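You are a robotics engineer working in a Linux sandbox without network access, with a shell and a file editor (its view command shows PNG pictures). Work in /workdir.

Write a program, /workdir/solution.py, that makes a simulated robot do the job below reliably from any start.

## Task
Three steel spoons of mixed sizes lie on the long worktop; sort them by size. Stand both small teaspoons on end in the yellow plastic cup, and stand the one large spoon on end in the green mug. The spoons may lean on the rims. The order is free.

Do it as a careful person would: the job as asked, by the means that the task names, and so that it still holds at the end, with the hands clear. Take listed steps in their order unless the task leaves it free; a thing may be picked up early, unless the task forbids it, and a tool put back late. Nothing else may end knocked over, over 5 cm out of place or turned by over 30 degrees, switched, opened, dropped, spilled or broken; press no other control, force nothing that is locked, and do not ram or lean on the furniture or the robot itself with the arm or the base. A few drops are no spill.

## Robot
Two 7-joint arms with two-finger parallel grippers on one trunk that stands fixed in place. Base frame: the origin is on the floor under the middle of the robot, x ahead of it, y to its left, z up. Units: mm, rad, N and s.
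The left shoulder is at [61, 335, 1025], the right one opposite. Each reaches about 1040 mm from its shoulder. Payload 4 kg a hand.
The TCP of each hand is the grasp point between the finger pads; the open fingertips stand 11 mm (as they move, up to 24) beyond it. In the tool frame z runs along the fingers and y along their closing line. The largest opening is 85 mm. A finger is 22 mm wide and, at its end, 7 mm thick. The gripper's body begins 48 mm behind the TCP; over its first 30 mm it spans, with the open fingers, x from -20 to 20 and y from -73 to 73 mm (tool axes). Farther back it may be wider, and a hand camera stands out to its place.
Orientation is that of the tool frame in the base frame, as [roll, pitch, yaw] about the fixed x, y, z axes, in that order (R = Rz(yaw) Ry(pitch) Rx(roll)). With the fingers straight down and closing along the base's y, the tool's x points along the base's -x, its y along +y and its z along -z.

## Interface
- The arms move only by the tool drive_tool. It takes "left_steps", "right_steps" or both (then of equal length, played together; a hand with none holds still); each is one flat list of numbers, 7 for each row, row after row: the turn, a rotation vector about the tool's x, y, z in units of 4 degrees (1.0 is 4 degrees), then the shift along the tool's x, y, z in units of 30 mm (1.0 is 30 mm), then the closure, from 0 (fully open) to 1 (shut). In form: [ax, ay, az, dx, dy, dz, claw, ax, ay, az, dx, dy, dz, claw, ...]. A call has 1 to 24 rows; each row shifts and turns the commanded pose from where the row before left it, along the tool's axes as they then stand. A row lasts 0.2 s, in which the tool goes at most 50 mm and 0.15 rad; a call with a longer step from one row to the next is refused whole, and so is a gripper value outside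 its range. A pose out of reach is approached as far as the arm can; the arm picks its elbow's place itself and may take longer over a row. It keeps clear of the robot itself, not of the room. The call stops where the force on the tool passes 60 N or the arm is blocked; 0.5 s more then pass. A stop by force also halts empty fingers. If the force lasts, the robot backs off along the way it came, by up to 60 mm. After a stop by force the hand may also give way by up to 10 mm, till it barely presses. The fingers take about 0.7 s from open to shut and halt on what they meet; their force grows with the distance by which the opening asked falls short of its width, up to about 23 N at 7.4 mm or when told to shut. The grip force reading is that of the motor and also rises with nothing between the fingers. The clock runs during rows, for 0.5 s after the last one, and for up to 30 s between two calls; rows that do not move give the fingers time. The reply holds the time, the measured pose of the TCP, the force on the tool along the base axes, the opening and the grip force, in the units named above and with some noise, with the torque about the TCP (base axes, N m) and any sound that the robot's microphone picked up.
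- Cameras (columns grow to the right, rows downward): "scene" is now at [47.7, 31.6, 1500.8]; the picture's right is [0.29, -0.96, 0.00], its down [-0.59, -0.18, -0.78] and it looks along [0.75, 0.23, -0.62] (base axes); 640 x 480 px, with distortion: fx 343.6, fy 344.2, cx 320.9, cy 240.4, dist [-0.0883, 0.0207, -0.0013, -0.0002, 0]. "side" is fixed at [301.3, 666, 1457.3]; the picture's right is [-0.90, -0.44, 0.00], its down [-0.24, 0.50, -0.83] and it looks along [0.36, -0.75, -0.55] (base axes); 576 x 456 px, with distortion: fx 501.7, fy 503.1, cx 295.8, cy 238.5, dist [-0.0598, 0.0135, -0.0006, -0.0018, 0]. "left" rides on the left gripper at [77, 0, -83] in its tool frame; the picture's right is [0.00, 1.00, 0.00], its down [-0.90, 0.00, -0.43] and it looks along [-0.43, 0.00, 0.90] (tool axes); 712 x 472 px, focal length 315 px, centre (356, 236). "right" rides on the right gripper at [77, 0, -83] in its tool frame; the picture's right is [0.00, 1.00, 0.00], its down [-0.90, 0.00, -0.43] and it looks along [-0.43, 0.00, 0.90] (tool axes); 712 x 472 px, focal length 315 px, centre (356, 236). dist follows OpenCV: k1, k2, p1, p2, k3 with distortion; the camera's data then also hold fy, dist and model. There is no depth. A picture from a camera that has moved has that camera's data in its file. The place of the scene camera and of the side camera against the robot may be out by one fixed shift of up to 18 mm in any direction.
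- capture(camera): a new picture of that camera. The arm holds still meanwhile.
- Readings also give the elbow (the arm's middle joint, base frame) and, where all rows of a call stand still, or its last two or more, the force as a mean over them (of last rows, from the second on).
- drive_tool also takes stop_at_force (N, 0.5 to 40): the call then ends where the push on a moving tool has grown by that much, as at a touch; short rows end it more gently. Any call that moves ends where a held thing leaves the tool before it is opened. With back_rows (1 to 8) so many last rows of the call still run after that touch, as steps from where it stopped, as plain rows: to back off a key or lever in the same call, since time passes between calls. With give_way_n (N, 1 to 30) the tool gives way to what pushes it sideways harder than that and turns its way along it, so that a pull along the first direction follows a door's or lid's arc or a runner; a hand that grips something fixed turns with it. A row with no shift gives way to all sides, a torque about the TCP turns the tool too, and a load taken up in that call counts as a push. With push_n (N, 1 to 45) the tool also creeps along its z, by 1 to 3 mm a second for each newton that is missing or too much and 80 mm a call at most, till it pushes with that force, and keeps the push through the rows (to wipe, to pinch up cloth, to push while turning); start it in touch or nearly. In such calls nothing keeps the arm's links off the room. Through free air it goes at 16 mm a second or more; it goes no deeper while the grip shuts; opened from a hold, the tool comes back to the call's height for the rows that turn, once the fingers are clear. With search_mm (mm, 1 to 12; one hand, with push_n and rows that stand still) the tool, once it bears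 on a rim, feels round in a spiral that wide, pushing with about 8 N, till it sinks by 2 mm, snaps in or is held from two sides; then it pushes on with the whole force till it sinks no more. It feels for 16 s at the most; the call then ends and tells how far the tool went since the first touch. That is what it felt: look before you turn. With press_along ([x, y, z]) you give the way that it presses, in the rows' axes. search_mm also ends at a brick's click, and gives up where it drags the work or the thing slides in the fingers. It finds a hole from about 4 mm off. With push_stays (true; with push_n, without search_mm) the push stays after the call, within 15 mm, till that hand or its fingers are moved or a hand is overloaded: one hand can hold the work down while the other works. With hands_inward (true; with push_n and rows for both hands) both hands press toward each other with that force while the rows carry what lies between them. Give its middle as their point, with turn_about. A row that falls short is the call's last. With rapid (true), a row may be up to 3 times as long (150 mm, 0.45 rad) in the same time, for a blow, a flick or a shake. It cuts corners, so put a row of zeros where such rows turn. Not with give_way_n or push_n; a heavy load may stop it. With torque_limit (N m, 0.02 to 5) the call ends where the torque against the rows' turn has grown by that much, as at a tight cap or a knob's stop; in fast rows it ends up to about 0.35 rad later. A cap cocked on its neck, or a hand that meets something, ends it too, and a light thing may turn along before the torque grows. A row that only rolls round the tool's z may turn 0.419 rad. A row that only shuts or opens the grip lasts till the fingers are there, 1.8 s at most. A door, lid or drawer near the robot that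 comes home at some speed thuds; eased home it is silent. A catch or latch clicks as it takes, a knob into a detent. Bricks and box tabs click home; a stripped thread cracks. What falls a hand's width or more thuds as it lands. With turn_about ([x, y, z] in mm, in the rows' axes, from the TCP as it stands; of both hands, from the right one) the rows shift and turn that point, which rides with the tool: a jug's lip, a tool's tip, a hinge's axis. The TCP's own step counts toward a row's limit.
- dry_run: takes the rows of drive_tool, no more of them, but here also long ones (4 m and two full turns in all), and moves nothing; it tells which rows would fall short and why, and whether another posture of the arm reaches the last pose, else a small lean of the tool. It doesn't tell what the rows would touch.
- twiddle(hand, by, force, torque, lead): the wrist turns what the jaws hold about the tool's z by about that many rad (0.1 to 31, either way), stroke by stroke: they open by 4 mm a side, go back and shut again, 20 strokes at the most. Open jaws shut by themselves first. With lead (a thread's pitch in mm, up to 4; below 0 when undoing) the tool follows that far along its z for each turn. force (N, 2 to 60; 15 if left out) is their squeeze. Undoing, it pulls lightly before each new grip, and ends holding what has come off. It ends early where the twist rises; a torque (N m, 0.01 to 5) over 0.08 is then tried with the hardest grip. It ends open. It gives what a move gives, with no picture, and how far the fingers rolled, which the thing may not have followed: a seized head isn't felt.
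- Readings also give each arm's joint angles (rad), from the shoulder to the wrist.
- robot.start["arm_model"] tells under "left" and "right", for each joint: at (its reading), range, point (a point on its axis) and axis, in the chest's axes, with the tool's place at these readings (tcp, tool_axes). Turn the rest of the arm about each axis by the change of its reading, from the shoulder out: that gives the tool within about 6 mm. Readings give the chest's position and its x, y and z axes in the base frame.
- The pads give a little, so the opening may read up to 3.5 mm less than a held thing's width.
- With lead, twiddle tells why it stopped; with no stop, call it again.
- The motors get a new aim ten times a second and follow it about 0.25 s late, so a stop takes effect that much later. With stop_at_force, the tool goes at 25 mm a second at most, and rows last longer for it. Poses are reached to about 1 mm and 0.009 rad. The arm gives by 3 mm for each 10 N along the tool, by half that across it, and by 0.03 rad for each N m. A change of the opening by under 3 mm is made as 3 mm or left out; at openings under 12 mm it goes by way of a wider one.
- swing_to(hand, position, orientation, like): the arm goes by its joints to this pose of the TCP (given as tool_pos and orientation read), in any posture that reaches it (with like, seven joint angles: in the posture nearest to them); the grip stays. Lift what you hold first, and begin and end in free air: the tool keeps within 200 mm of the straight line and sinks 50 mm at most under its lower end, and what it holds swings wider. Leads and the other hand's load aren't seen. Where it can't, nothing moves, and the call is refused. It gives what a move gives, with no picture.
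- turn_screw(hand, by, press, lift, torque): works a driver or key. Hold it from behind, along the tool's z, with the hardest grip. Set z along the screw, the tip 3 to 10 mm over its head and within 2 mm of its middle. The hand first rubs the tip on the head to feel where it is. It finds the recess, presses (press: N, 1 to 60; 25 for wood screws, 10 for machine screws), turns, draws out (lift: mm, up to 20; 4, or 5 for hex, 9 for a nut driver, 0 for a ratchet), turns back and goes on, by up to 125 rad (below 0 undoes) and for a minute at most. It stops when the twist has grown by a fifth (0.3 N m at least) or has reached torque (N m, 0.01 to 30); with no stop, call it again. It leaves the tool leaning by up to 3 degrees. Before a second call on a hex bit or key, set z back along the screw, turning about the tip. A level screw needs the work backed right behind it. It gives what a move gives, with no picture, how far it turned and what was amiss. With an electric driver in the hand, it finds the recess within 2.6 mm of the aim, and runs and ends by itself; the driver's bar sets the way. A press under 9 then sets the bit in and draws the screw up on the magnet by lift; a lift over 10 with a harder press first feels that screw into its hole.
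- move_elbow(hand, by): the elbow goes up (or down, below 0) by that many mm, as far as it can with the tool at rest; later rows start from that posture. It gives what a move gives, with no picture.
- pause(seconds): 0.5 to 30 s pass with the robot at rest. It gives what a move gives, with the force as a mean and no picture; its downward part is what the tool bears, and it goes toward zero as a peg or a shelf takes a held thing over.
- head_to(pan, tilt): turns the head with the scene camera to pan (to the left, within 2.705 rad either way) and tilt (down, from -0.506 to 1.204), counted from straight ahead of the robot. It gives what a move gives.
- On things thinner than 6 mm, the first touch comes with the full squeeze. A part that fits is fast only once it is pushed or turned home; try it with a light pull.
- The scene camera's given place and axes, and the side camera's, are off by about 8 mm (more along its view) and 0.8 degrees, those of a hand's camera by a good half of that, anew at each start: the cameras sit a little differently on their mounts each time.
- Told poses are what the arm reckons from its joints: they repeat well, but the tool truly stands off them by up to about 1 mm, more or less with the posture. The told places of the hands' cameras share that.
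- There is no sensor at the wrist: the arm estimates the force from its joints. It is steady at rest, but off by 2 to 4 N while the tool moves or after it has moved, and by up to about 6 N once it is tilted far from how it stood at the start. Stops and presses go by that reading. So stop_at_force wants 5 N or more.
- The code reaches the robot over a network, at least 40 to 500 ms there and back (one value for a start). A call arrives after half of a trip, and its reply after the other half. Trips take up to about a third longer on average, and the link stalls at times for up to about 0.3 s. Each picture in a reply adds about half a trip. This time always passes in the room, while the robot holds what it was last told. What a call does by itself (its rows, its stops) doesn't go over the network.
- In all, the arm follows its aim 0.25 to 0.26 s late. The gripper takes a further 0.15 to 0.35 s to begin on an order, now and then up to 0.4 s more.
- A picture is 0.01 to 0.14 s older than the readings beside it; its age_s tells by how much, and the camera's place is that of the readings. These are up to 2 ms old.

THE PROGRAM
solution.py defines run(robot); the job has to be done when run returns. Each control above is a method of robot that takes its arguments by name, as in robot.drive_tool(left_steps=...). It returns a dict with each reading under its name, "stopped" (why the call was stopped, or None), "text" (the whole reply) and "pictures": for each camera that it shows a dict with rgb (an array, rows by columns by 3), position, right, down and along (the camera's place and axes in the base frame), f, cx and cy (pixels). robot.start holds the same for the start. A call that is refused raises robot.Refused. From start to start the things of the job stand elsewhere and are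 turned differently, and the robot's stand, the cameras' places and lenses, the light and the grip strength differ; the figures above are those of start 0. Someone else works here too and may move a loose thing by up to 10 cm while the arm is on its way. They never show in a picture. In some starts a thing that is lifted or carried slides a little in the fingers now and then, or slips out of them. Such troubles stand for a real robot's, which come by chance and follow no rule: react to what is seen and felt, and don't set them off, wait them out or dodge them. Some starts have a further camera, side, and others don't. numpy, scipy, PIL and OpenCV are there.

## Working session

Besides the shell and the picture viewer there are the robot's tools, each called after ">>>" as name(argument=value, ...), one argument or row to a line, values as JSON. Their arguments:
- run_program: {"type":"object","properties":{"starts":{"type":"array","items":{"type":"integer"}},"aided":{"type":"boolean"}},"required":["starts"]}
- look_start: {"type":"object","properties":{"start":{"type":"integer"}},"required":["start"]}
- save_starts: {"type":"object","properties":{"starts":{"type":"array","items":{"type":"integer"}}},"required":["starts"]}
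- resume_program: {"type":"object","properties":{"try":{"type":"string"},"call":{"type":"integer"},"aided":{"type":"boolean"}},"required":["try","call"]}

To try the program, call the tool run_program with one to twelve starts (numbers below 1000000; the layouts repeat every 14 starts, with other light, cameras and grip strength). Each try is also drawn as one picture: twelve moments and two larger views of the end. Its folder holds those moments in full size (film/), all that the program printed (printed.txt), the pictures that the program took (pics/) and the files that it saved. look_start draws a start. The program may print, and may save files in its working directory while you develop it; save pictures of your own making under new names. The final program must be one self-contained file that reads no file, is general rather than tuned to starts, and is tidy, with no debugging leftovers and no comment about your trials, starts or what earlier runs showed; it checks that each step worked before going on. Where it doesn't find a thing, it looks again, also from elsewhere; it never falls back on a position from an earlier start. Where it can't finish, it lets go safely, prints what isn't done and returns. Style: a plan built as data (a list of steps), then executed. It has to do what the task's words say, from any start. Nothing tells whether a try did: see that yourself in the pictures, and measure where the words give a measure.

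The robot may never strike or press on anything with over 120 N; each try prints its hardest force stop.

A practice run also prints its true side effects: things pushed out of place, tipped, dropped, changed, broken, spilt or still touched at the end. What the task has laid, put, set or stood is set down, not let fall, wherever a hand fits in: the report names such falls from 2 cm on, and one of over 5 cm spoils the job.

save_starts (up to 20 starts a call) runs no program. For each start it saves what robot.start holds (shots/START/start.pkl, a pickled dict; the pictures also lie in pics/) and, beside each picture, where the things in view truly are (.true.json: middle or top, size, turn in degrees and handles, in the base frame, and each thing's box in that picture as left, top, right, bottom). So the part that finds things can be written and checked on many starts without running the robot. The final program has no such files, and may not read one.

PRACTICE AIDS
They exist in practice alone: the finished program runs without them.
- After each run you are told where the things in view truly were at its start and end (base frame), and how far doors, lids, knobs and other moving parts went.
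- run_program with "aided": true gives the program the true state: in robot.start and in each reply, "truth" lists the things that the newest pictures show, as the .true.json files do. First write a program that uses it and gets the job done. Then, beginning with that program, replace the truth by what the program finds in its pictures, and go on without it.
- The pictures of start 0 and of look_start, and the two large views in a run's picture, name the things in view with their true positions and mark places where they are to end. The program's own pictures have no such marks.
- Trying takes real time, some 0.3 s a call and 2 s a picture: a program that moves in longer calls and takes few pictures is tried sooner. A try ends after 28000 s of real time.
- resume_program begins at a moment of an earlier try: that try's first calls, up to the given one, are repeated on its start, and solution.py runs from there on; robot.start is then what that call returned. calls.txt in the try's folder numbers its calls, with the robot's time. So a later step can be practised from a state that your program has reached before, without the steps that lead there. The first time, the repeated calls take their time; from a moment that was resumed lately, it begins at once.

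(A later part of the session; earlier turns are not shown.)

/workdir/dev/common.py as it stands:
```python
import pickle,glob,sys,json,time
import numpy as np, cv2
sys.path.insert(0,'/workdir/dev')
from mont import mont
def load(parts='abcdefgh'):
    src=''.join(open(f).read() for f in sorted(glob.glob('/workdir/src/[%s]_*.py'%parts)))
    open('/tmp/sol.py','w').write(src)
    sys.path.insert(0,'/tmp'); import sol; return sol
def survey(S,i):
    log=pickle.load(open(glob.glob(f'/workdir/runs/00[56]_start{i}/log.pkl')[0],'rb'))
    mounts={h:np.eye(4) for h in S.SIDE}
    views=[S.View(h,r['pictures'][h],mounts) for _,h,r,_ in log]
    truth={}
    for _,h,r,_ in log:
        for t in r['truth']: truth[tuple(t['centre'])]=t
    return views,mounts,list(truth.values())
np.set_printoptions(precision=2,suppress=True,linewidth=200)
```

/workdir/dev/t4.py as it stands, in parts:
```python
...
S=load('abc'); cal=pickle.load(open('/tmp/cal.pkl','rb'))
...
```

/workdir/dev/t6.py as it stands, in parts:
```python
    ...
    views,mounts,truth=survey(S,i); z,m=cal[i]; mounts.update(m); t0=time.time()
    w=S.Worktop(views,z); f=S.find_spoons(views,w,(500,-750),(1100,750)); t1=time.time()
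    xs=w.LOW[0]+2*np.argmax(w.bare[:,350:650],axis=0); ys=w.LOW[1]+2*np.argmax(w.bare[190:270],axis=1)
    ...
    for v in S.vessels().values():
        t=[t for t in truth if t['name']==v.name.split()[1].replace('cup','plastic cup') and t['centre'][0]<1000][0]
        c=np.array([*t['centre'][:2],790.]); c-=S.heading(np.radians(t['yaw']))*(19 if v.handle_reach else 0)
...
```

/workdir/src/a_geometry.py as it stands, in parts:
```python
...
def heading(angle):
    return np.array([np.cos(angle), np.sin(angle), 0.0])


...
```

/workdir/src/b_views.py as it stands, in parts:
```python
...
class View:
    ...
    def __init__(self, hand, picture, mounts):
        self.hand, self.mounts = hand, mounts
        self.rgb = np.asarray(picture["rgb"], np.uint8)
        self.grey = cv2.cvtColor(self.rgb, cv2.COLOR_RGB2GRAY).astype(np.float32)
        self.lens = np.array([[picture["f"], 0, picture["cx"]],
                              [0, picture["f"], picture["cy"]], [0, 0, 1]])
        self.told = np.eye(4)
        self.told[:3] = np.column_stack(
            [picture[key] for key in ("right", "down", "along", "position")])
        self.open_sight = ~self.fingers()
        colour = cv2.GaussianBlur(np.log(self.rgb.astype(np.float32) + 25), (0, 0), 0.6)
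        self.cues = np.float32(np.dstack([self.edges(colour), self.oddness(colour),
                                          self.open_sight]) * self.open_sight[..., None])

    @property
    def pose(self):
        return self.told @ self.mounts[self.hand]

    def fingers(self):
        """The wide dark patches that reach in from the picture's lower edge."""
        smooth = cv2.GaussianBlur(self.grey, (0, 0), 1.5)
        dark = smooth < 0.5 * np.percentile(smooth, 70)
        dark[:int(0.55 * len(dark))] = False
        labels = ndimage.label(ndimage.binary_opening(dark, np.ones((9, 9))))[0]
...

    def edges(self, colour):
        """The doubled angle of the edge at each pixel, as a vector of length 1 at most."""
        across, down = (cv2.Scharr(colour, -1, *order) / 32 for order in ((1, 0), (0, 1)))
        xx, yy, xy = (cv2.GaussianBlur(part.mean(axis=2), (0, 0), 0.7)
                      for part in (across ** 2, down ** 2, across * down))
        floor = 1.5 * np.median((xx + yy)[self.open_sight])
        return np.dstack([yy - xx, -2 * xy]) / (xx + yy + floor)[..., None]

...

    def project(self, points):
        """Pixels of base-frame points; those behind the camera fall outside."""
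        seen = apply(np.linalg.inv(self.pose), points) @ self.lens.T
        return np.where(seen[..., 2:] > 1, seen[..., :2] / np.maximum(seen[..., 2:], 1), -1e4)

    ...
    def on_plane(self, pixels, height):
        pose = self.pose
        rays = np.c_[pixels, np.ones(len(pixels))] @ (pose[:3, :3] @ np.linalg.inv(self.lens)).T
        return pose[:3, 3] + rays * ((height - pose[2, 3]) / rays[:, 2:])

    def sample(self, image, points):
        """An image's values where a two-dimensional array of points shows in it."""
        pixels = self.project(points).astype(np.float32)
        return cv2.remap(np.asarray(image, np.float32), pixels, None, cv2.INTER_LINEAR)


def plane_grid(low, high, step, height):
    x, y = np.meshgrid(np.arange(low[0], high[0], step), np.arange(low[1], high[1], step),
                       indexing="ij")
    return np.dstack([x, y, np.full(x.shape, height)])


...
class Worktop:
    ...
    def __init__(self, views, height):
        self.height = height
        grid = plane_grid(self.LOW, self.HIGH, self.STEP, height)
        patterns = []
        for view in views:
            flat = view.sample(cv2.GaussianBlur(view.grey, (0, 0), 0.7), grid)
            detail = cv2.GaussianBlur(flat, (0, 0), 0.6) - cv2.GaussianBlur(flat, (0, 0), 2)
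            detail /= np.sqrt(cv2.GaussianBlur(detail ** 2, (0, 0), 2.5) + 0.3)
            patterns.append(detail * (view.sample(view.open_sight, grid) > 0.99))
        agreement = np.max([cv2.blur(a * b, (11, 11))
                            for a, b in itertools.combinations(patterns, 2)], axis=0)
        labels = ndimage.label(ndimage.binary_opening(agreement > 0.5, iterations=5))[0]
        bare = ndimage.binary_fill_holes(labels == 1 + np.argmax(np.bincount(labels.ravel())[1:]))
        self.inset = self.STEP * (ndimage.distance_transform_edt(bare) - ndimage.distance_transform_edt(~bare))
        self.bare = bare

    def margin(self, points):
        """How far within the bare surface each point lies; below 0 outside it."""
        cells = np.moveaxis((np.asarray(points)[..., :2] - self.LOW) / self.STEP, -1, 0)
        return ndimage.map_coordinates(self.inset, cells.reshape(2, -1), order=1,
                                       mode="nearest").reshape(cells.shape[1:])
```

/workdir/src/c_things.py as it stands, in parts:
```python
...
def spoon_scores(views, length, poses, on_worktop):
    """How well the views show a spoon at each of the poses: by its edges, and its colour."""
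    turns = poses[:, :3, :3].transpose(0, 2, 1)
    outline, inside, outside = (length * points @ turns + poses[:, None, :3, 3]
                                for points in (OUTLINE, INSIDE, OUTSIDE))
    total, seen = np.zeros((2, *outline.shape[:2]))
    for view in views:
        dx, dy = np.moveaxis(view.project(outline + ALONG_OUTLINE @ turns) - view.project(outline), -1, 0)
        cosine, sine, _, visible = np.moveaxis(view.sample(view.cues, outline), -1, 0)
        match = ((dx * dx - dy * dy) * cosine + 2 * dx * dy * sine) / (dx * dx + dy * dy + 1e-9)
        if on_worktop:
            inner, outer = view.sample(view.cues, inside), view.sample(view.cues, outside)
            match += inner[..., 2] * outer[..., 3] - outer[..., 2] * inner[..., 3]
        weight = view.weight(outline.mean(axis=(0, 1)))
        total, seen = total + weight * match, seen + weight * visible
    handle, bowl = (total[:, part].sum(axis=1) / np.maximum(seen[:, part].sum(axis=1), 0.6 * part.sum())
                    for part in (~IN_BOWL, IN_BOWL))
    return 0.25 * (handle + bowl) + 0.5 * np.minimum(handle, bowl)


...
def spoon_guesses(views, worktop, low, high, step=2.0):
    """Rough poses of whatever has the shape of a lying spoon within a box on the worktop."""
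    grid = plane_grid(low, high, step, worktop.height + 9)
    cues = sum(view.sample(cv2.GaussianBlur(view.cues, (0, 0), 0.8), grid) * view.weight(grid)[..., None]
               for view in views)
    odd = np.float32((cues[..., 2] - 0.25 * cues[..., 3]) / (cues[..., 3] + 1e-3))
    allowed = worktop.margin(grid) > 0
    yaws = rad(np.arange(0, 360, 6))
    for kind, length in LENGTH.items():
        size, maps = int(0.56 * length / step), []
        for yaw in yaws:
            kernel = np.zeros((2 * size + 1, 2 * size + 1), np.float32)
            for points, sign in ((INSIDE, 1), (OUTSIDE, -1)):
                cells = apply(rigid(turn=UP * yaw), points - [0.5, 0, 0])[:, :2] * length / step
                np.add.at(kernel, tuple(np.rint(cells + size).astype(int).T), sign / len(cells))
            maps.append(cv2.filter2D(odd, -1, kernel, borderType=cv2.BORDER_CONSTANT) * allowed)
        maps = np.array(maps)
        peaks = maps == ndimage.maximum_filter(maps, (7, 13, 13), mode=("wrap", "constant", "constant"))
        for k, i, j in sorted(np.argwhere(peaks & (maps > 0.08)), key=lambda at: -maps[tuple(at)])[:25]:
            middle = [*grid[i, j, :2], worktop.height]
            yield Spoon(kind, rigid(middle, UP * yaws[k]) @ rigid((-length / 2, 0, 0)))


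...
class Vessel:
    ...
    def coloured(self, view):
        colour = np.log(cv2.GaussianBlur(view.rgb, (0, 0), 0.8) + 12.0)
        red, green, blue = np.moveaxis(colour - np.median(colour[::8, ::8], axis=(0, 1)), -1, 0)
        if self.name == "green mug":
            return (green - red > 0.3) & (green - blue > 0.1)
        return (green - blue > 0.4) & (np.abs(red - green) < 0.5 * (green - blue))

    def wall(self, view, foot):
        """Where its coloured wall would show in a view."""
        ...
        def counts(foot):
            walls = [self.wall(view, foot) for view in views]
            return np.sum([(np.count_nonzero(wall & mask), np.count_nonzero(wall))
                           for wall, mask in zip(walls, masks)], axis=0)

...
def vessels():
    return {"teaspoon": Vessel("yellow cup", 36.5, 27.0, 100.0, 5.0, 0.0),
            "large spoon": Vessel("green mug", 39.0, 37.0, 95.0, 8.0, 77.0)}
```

```bash
cd /workdir; python3 - <<'E'
s=open('src/b_views.py').read()
a=s.index('        colour = cv2.GaussianBlur(np.log'); b=s.index('    @property\n    def pose')
s=s[:a]+'        self.cues = None\n\n'+s[b:]
a=s.index('    def edges(self'); b=s.index('    def project(self')
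s=s[:a]+'''    def read(self, worktop):
        """Work out the cues for spoons: edges and odd colour, each with where it counts."""
        colour = cv2.GaussianBlur(np.log(self.rgb.astype(np.float32) + 25), (0, 0), 0.6)
        pixels = np.indices(self.grey.shape)[::-1].reshape(2, -1).T
        ground = self.on_plane(pixels, worktop.height)
        ahead = (ground - self.pose[:3, 3]) @ self.pose[:3, 2] > 0
        surface = self.open_sight & (ahead & (worktop.margin(ground) > 0)).reshape(self.grey.shape)
        self.cues = np.float32(np.dstack([
            edge_directions(colour, self.open_sight), self.open_sight,
            oddness(colour, surface), surface]))
        return self

'''+s[b:]
s=s.replace('''def plane_grid(''','''def edge_directions(colour, mask):
    """The doubled angle of the edge at each pixel, as a vector of length 1 at most."""
    across, down = (cv2.Scharr(colour, -1, *order) for order in ((1, 0), (0, 1)))
    xx, yy, xy = (cv2.GaussianBlur(part.mean(axis=2), (0, 0), 0.7)
                  for part in (across ** 2, down ** 2, across * down))
    floor = 1.5 * np.median((xx + yy)[mask]) + 1e-6
    return np.dstack([yy - xx, -2 * xy]) * (mask / (xx + yy + floor))[..., None]


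def oddness(colour, surface):
    """From 0 to 1: how unlike the surface around it each pixel's colour is."""
    if surface.mean() < 0.05:
        return np.zeros(surface.shape)
    filled = np.where(surface[..., None], colour, np.median(colour[surface], axis=0))
    small = cv2.resize(filled, None, fx=1 / 8, fy=1 / 8, interpolation=cv2.INTER_AREA)
    offset = colour - cv2.resize(ndimage.median_filter(small, (17, 17, 1)), colour.shape[1::-1])
    usual = sample = offset[surface][::7]
    for _ in range(4):
        weights = np.linalg.inv(np.cov(usual.T) + 1e-7 * np.eye(3))
        distance = (sample @ weights * sample).sum(axis=1)
        usual = sample[distance <= 1.3 * min(9, np.percentile(distance, 80))]
    odd = (offset @ weights * offset).sum(axis=2)
    return surface * odd / (odd + 5 * np.median(distance) + 1e-6)


def plane_grid(''')
s=s.replace("""        self.inset = self.STEP * (ndimage.distance_transform_edt(bare) - ndimage.distance_transform_edt(~bare))
""","""        self.inset = self.STEP * (ndimage.distance_transform_edt(bare)
                                  - ndimage.distance_transform_edt(~bare)) - 11
""")
open('src/b_views.py','w').write(s)
s=open('src/c_things.py').read()
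s=s.replace("cosine, sine, _, visible = np.moveaxis(view.sample(view.cues, outline), -1, 0)","cosine, sine, visible = np.moveaxis(view.sample(view.cues, outline)[..., :3], -1, 0)")
s=s.replace("match += inner[..., 2] * outer[..., 3] - outer[..., 2] * inner[..., 3]","match += inner[..., 3] - (outer[..., 3] + 0.3 * (1 - outer[..., 4])) * inner[..., 4]")
s=s.replace("odd = np.float32((cues[..., 2] - 0.25 * cues[..., 3]) / (cues[..., 3] + 1e-3))","odd = np.float32((cues[..., 3] - 0.25 * cues[..., 4]) / (cues[..., 4] + 1e-3))")
open('src/c_things.py','w').write(s)
E
sed -i 's/w=S.Worktop(views,z); f=/w=S.Worktop(views,z); [v.read(w) for v in views]; f=/; /^    o=/,$d' dev/t6.py
cat > dev/t7.py <<'E'
from t4 import *
import scipy.optimize as so
data=[]
for i in range(0,14,2):
    views,mounts,truth=survey(S,i); z,m=cal[i]; mounts.update(m); data.append((views,truth))
for v in S.vessels().values():
    D=[]
    for views,truth in data:
        t=[t for t in truth if t['name']==v.name.split()[1].replace('cup','plastic cup') and t['centre'][0]<1000][0]
        c=np.array([*t['centre'][:2],790.]); c-=S.heading(np.radians(t['yaw']))*(19 if v.handle_reach else 0)
        D+=[(w,v.coloured(w),c) for w in views]
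    def f(p):
        v.top_radius,v.foot_radius,v.height=p; s=n=0
        for w,m,c in D:
            wl=v.wall(w,c); s+=2*np.count_nonzero(wl&m)-np.count_nonzero(wl); n+=np.count_nonzero(wl)
        f.n=n; return -s
    p0=np.array([v.top_radius,v.foot_radius,v.height])
    r=so.minimize(f,p0,method='Nelder-Mead',options=dict(initial_simplex=np.r_[[p0],p0-2*np.eye(3)],xatol=.1,fatol=50)); print(v.name,r.x,(-f(r.x)/f.n+1)/2)
E
python3 dev/t6.py 0 14 > /tmp/o1 & python3 dev/t7.py; wait; cat /tmp/o1
```

```text
yellow cup [ 35.61  26.64 100.4 ] 0.9733486383670706
green mug [38.1  35.16 95.44] 0.9354191186558165
0 10.3s edge 612.0 wall -703.0 lar 1.04 [-1.8 -0.   0.6] | tea 1.01 [-1.2 -1.2  0.2] | tea 0.91 [-1.7  0.2  0.5] | lar 0.59 FP[1038.  263.] | tea 0.54 FP[1023.  246.] | lar 0.49 FP[947. 454.]
1 8.1s edge 612.0 wall -702.0 lar 0.92 [ 0.3 -0.6  1. ] | tea 0.91 [-0.6  0.1 -0.5] | tea 0.79 [ 0.2  0.  -0.4] | lar 0.51 FP[1036.  261.] | tea 0.44 FP[ 798. -678.] | lar 0.43 FP[ 697. -674.]
2 9.7s edge 652.0 wall -697.0 lar 0.87 [ 0.4 -1.5  0.6] | tea 0.82 [ 1.3 -1.   0.3] | tea 0.73 [ 0.1  1.1 -0.3] | tea 0.46 FP[663. 122.] | lar 0.45 FP[1068.  257.] | tea 0.43 FP[ 663. -121.]
3 8.0s edge 656.0 wall -700.0 lar 0.92 [-0.4  0.4 -0.6] | tea 0.81 [ 2.1 -1.  -0.5] | tea 0.80 [ 0.4 -1.2  0.3] | tea 0.41 FP[662. -15.] | lar 0.40 FP[ 745. -673.] | tea 0.39 FP[1078.  301.]
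4 7.8s edge 612.0 wall -652.0 tea 0.86 [-0.9 -0.3  0.5] | lar 0.85 [ 1.7 -0.3  0.9] | tea 0.85 [ 0.1 -0.6  1. ] | tea 0.41 FP[1019.  286.] | tea 0.37 FP[615. -10.] | tea 0.36 FP[ 720. -629.]
5 7.5s edge 662.0 wall -750.0 lar 0.92 [ 0.8 -0.4  0. ] | tea 0.85 [-0.3 -0.6 -0.3] | tea 0.85 [0.5 0.  0.1] | tea 0.50 FP[1081.  251.] | lar 0.47 FP[999. 420.] | tea 0.43 FP[ 758. -726.]
6 8.7s edge 660.0 wall -748.0 lar 0.92 [ 2.4 -0.5  0.1] | tea 0.85 [-0.8 -0.3  0.1] | tea 0.71 [0.4 0.6 0.5] | tea 0.43 FP[1072.  187.] | tea 0.42 FP[663. -36.] | tea 0.41 FP[1080.  253.]
7 8.4s edge 612.0 wall -700.0 lar 0.94 [-0.5  0.3 -0.5] | tea 0.93 [ 1.1 -0.5  0.8] | tea 0.84 [ 1.  -0.1 -0. ] | lar 0.57 FP[951. 467.] | tea 0.53 FP[1015.  296.] | lar 0.50 FP[951. 418.]
8 8.6s edge 612.0 wall -700.0 lar 0.89 [-0.5  0.4  0.1] | tea 0.83 [ 0.4 -1.2  0.3] | tea 0.83 [-0.2  0.3  0.4] | lar 0.53 FP[951. 472.] | tea 0.51 FP[1029.  302.] | tea 0.48 FP[1020.  260.]
9 8.1s edge 608.0 wall -650.0 lar 0.84 [ 1.7 -0.2 -0.4] | tea 0.76 [ 1.7 -0.1  0.2] | tea 0.73 [ 0.7 -0.7  1.2] | tea 0.42 FP[1018.  287.] | tea 0.42 FP[615.  65.] | tea 0.38 FP[ 813. -631.]
10 8.6s edge 612.0 wall -650.0 lar 0.90 [ 1.5 -1.   0.9] | tea 0.81 [ 1.4  0.9 -0.1] | tea 0.77 [ 1.3 -1.   0.8] | tea 0.52 FP[1017.  347.] | lar 0.46 FP[ 728. -624.] | lar 0.44 FP[1019.  302.]
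11 7.9s edge 612.0 wall -746.0 lar 0.94 [ 0.7 -0.5 -0.6] | tea 0.66 [ 0.2 -0.8 -0.4] | tea 0.61 FP[1018.  248.] | lar 0.52 FP[952. 423.] | lar 0.48 FP[953. 374.] | lar 0.47 FP[1022.  206.]
12 8.2s edge 614.0 wall -652.0 tea 0.92 [-0.9 -0.7  0.8] | tea 0.91 [-0.8 -0.6  0.3] | lar 0.89 [2.1 0.7 0.5] | tea 0.52 FP[1022.  323.] | tea 0.45 FP[ 814. -632.] | lar 0.43 FP[ 717. -625.]
13 8.1s edge 612.0 wall -700.0 tea 0.94 [1.8 0.5 0.2] | lar 0.92 [-0.   0.5 -0.1] | tea 0.83 [-0.2 -1.1  0.4] | lar 0.55 FP[949. 470.] | lar 0.52 FP[952. 419.] | tea 0.49 FP[1028.  301.]
```

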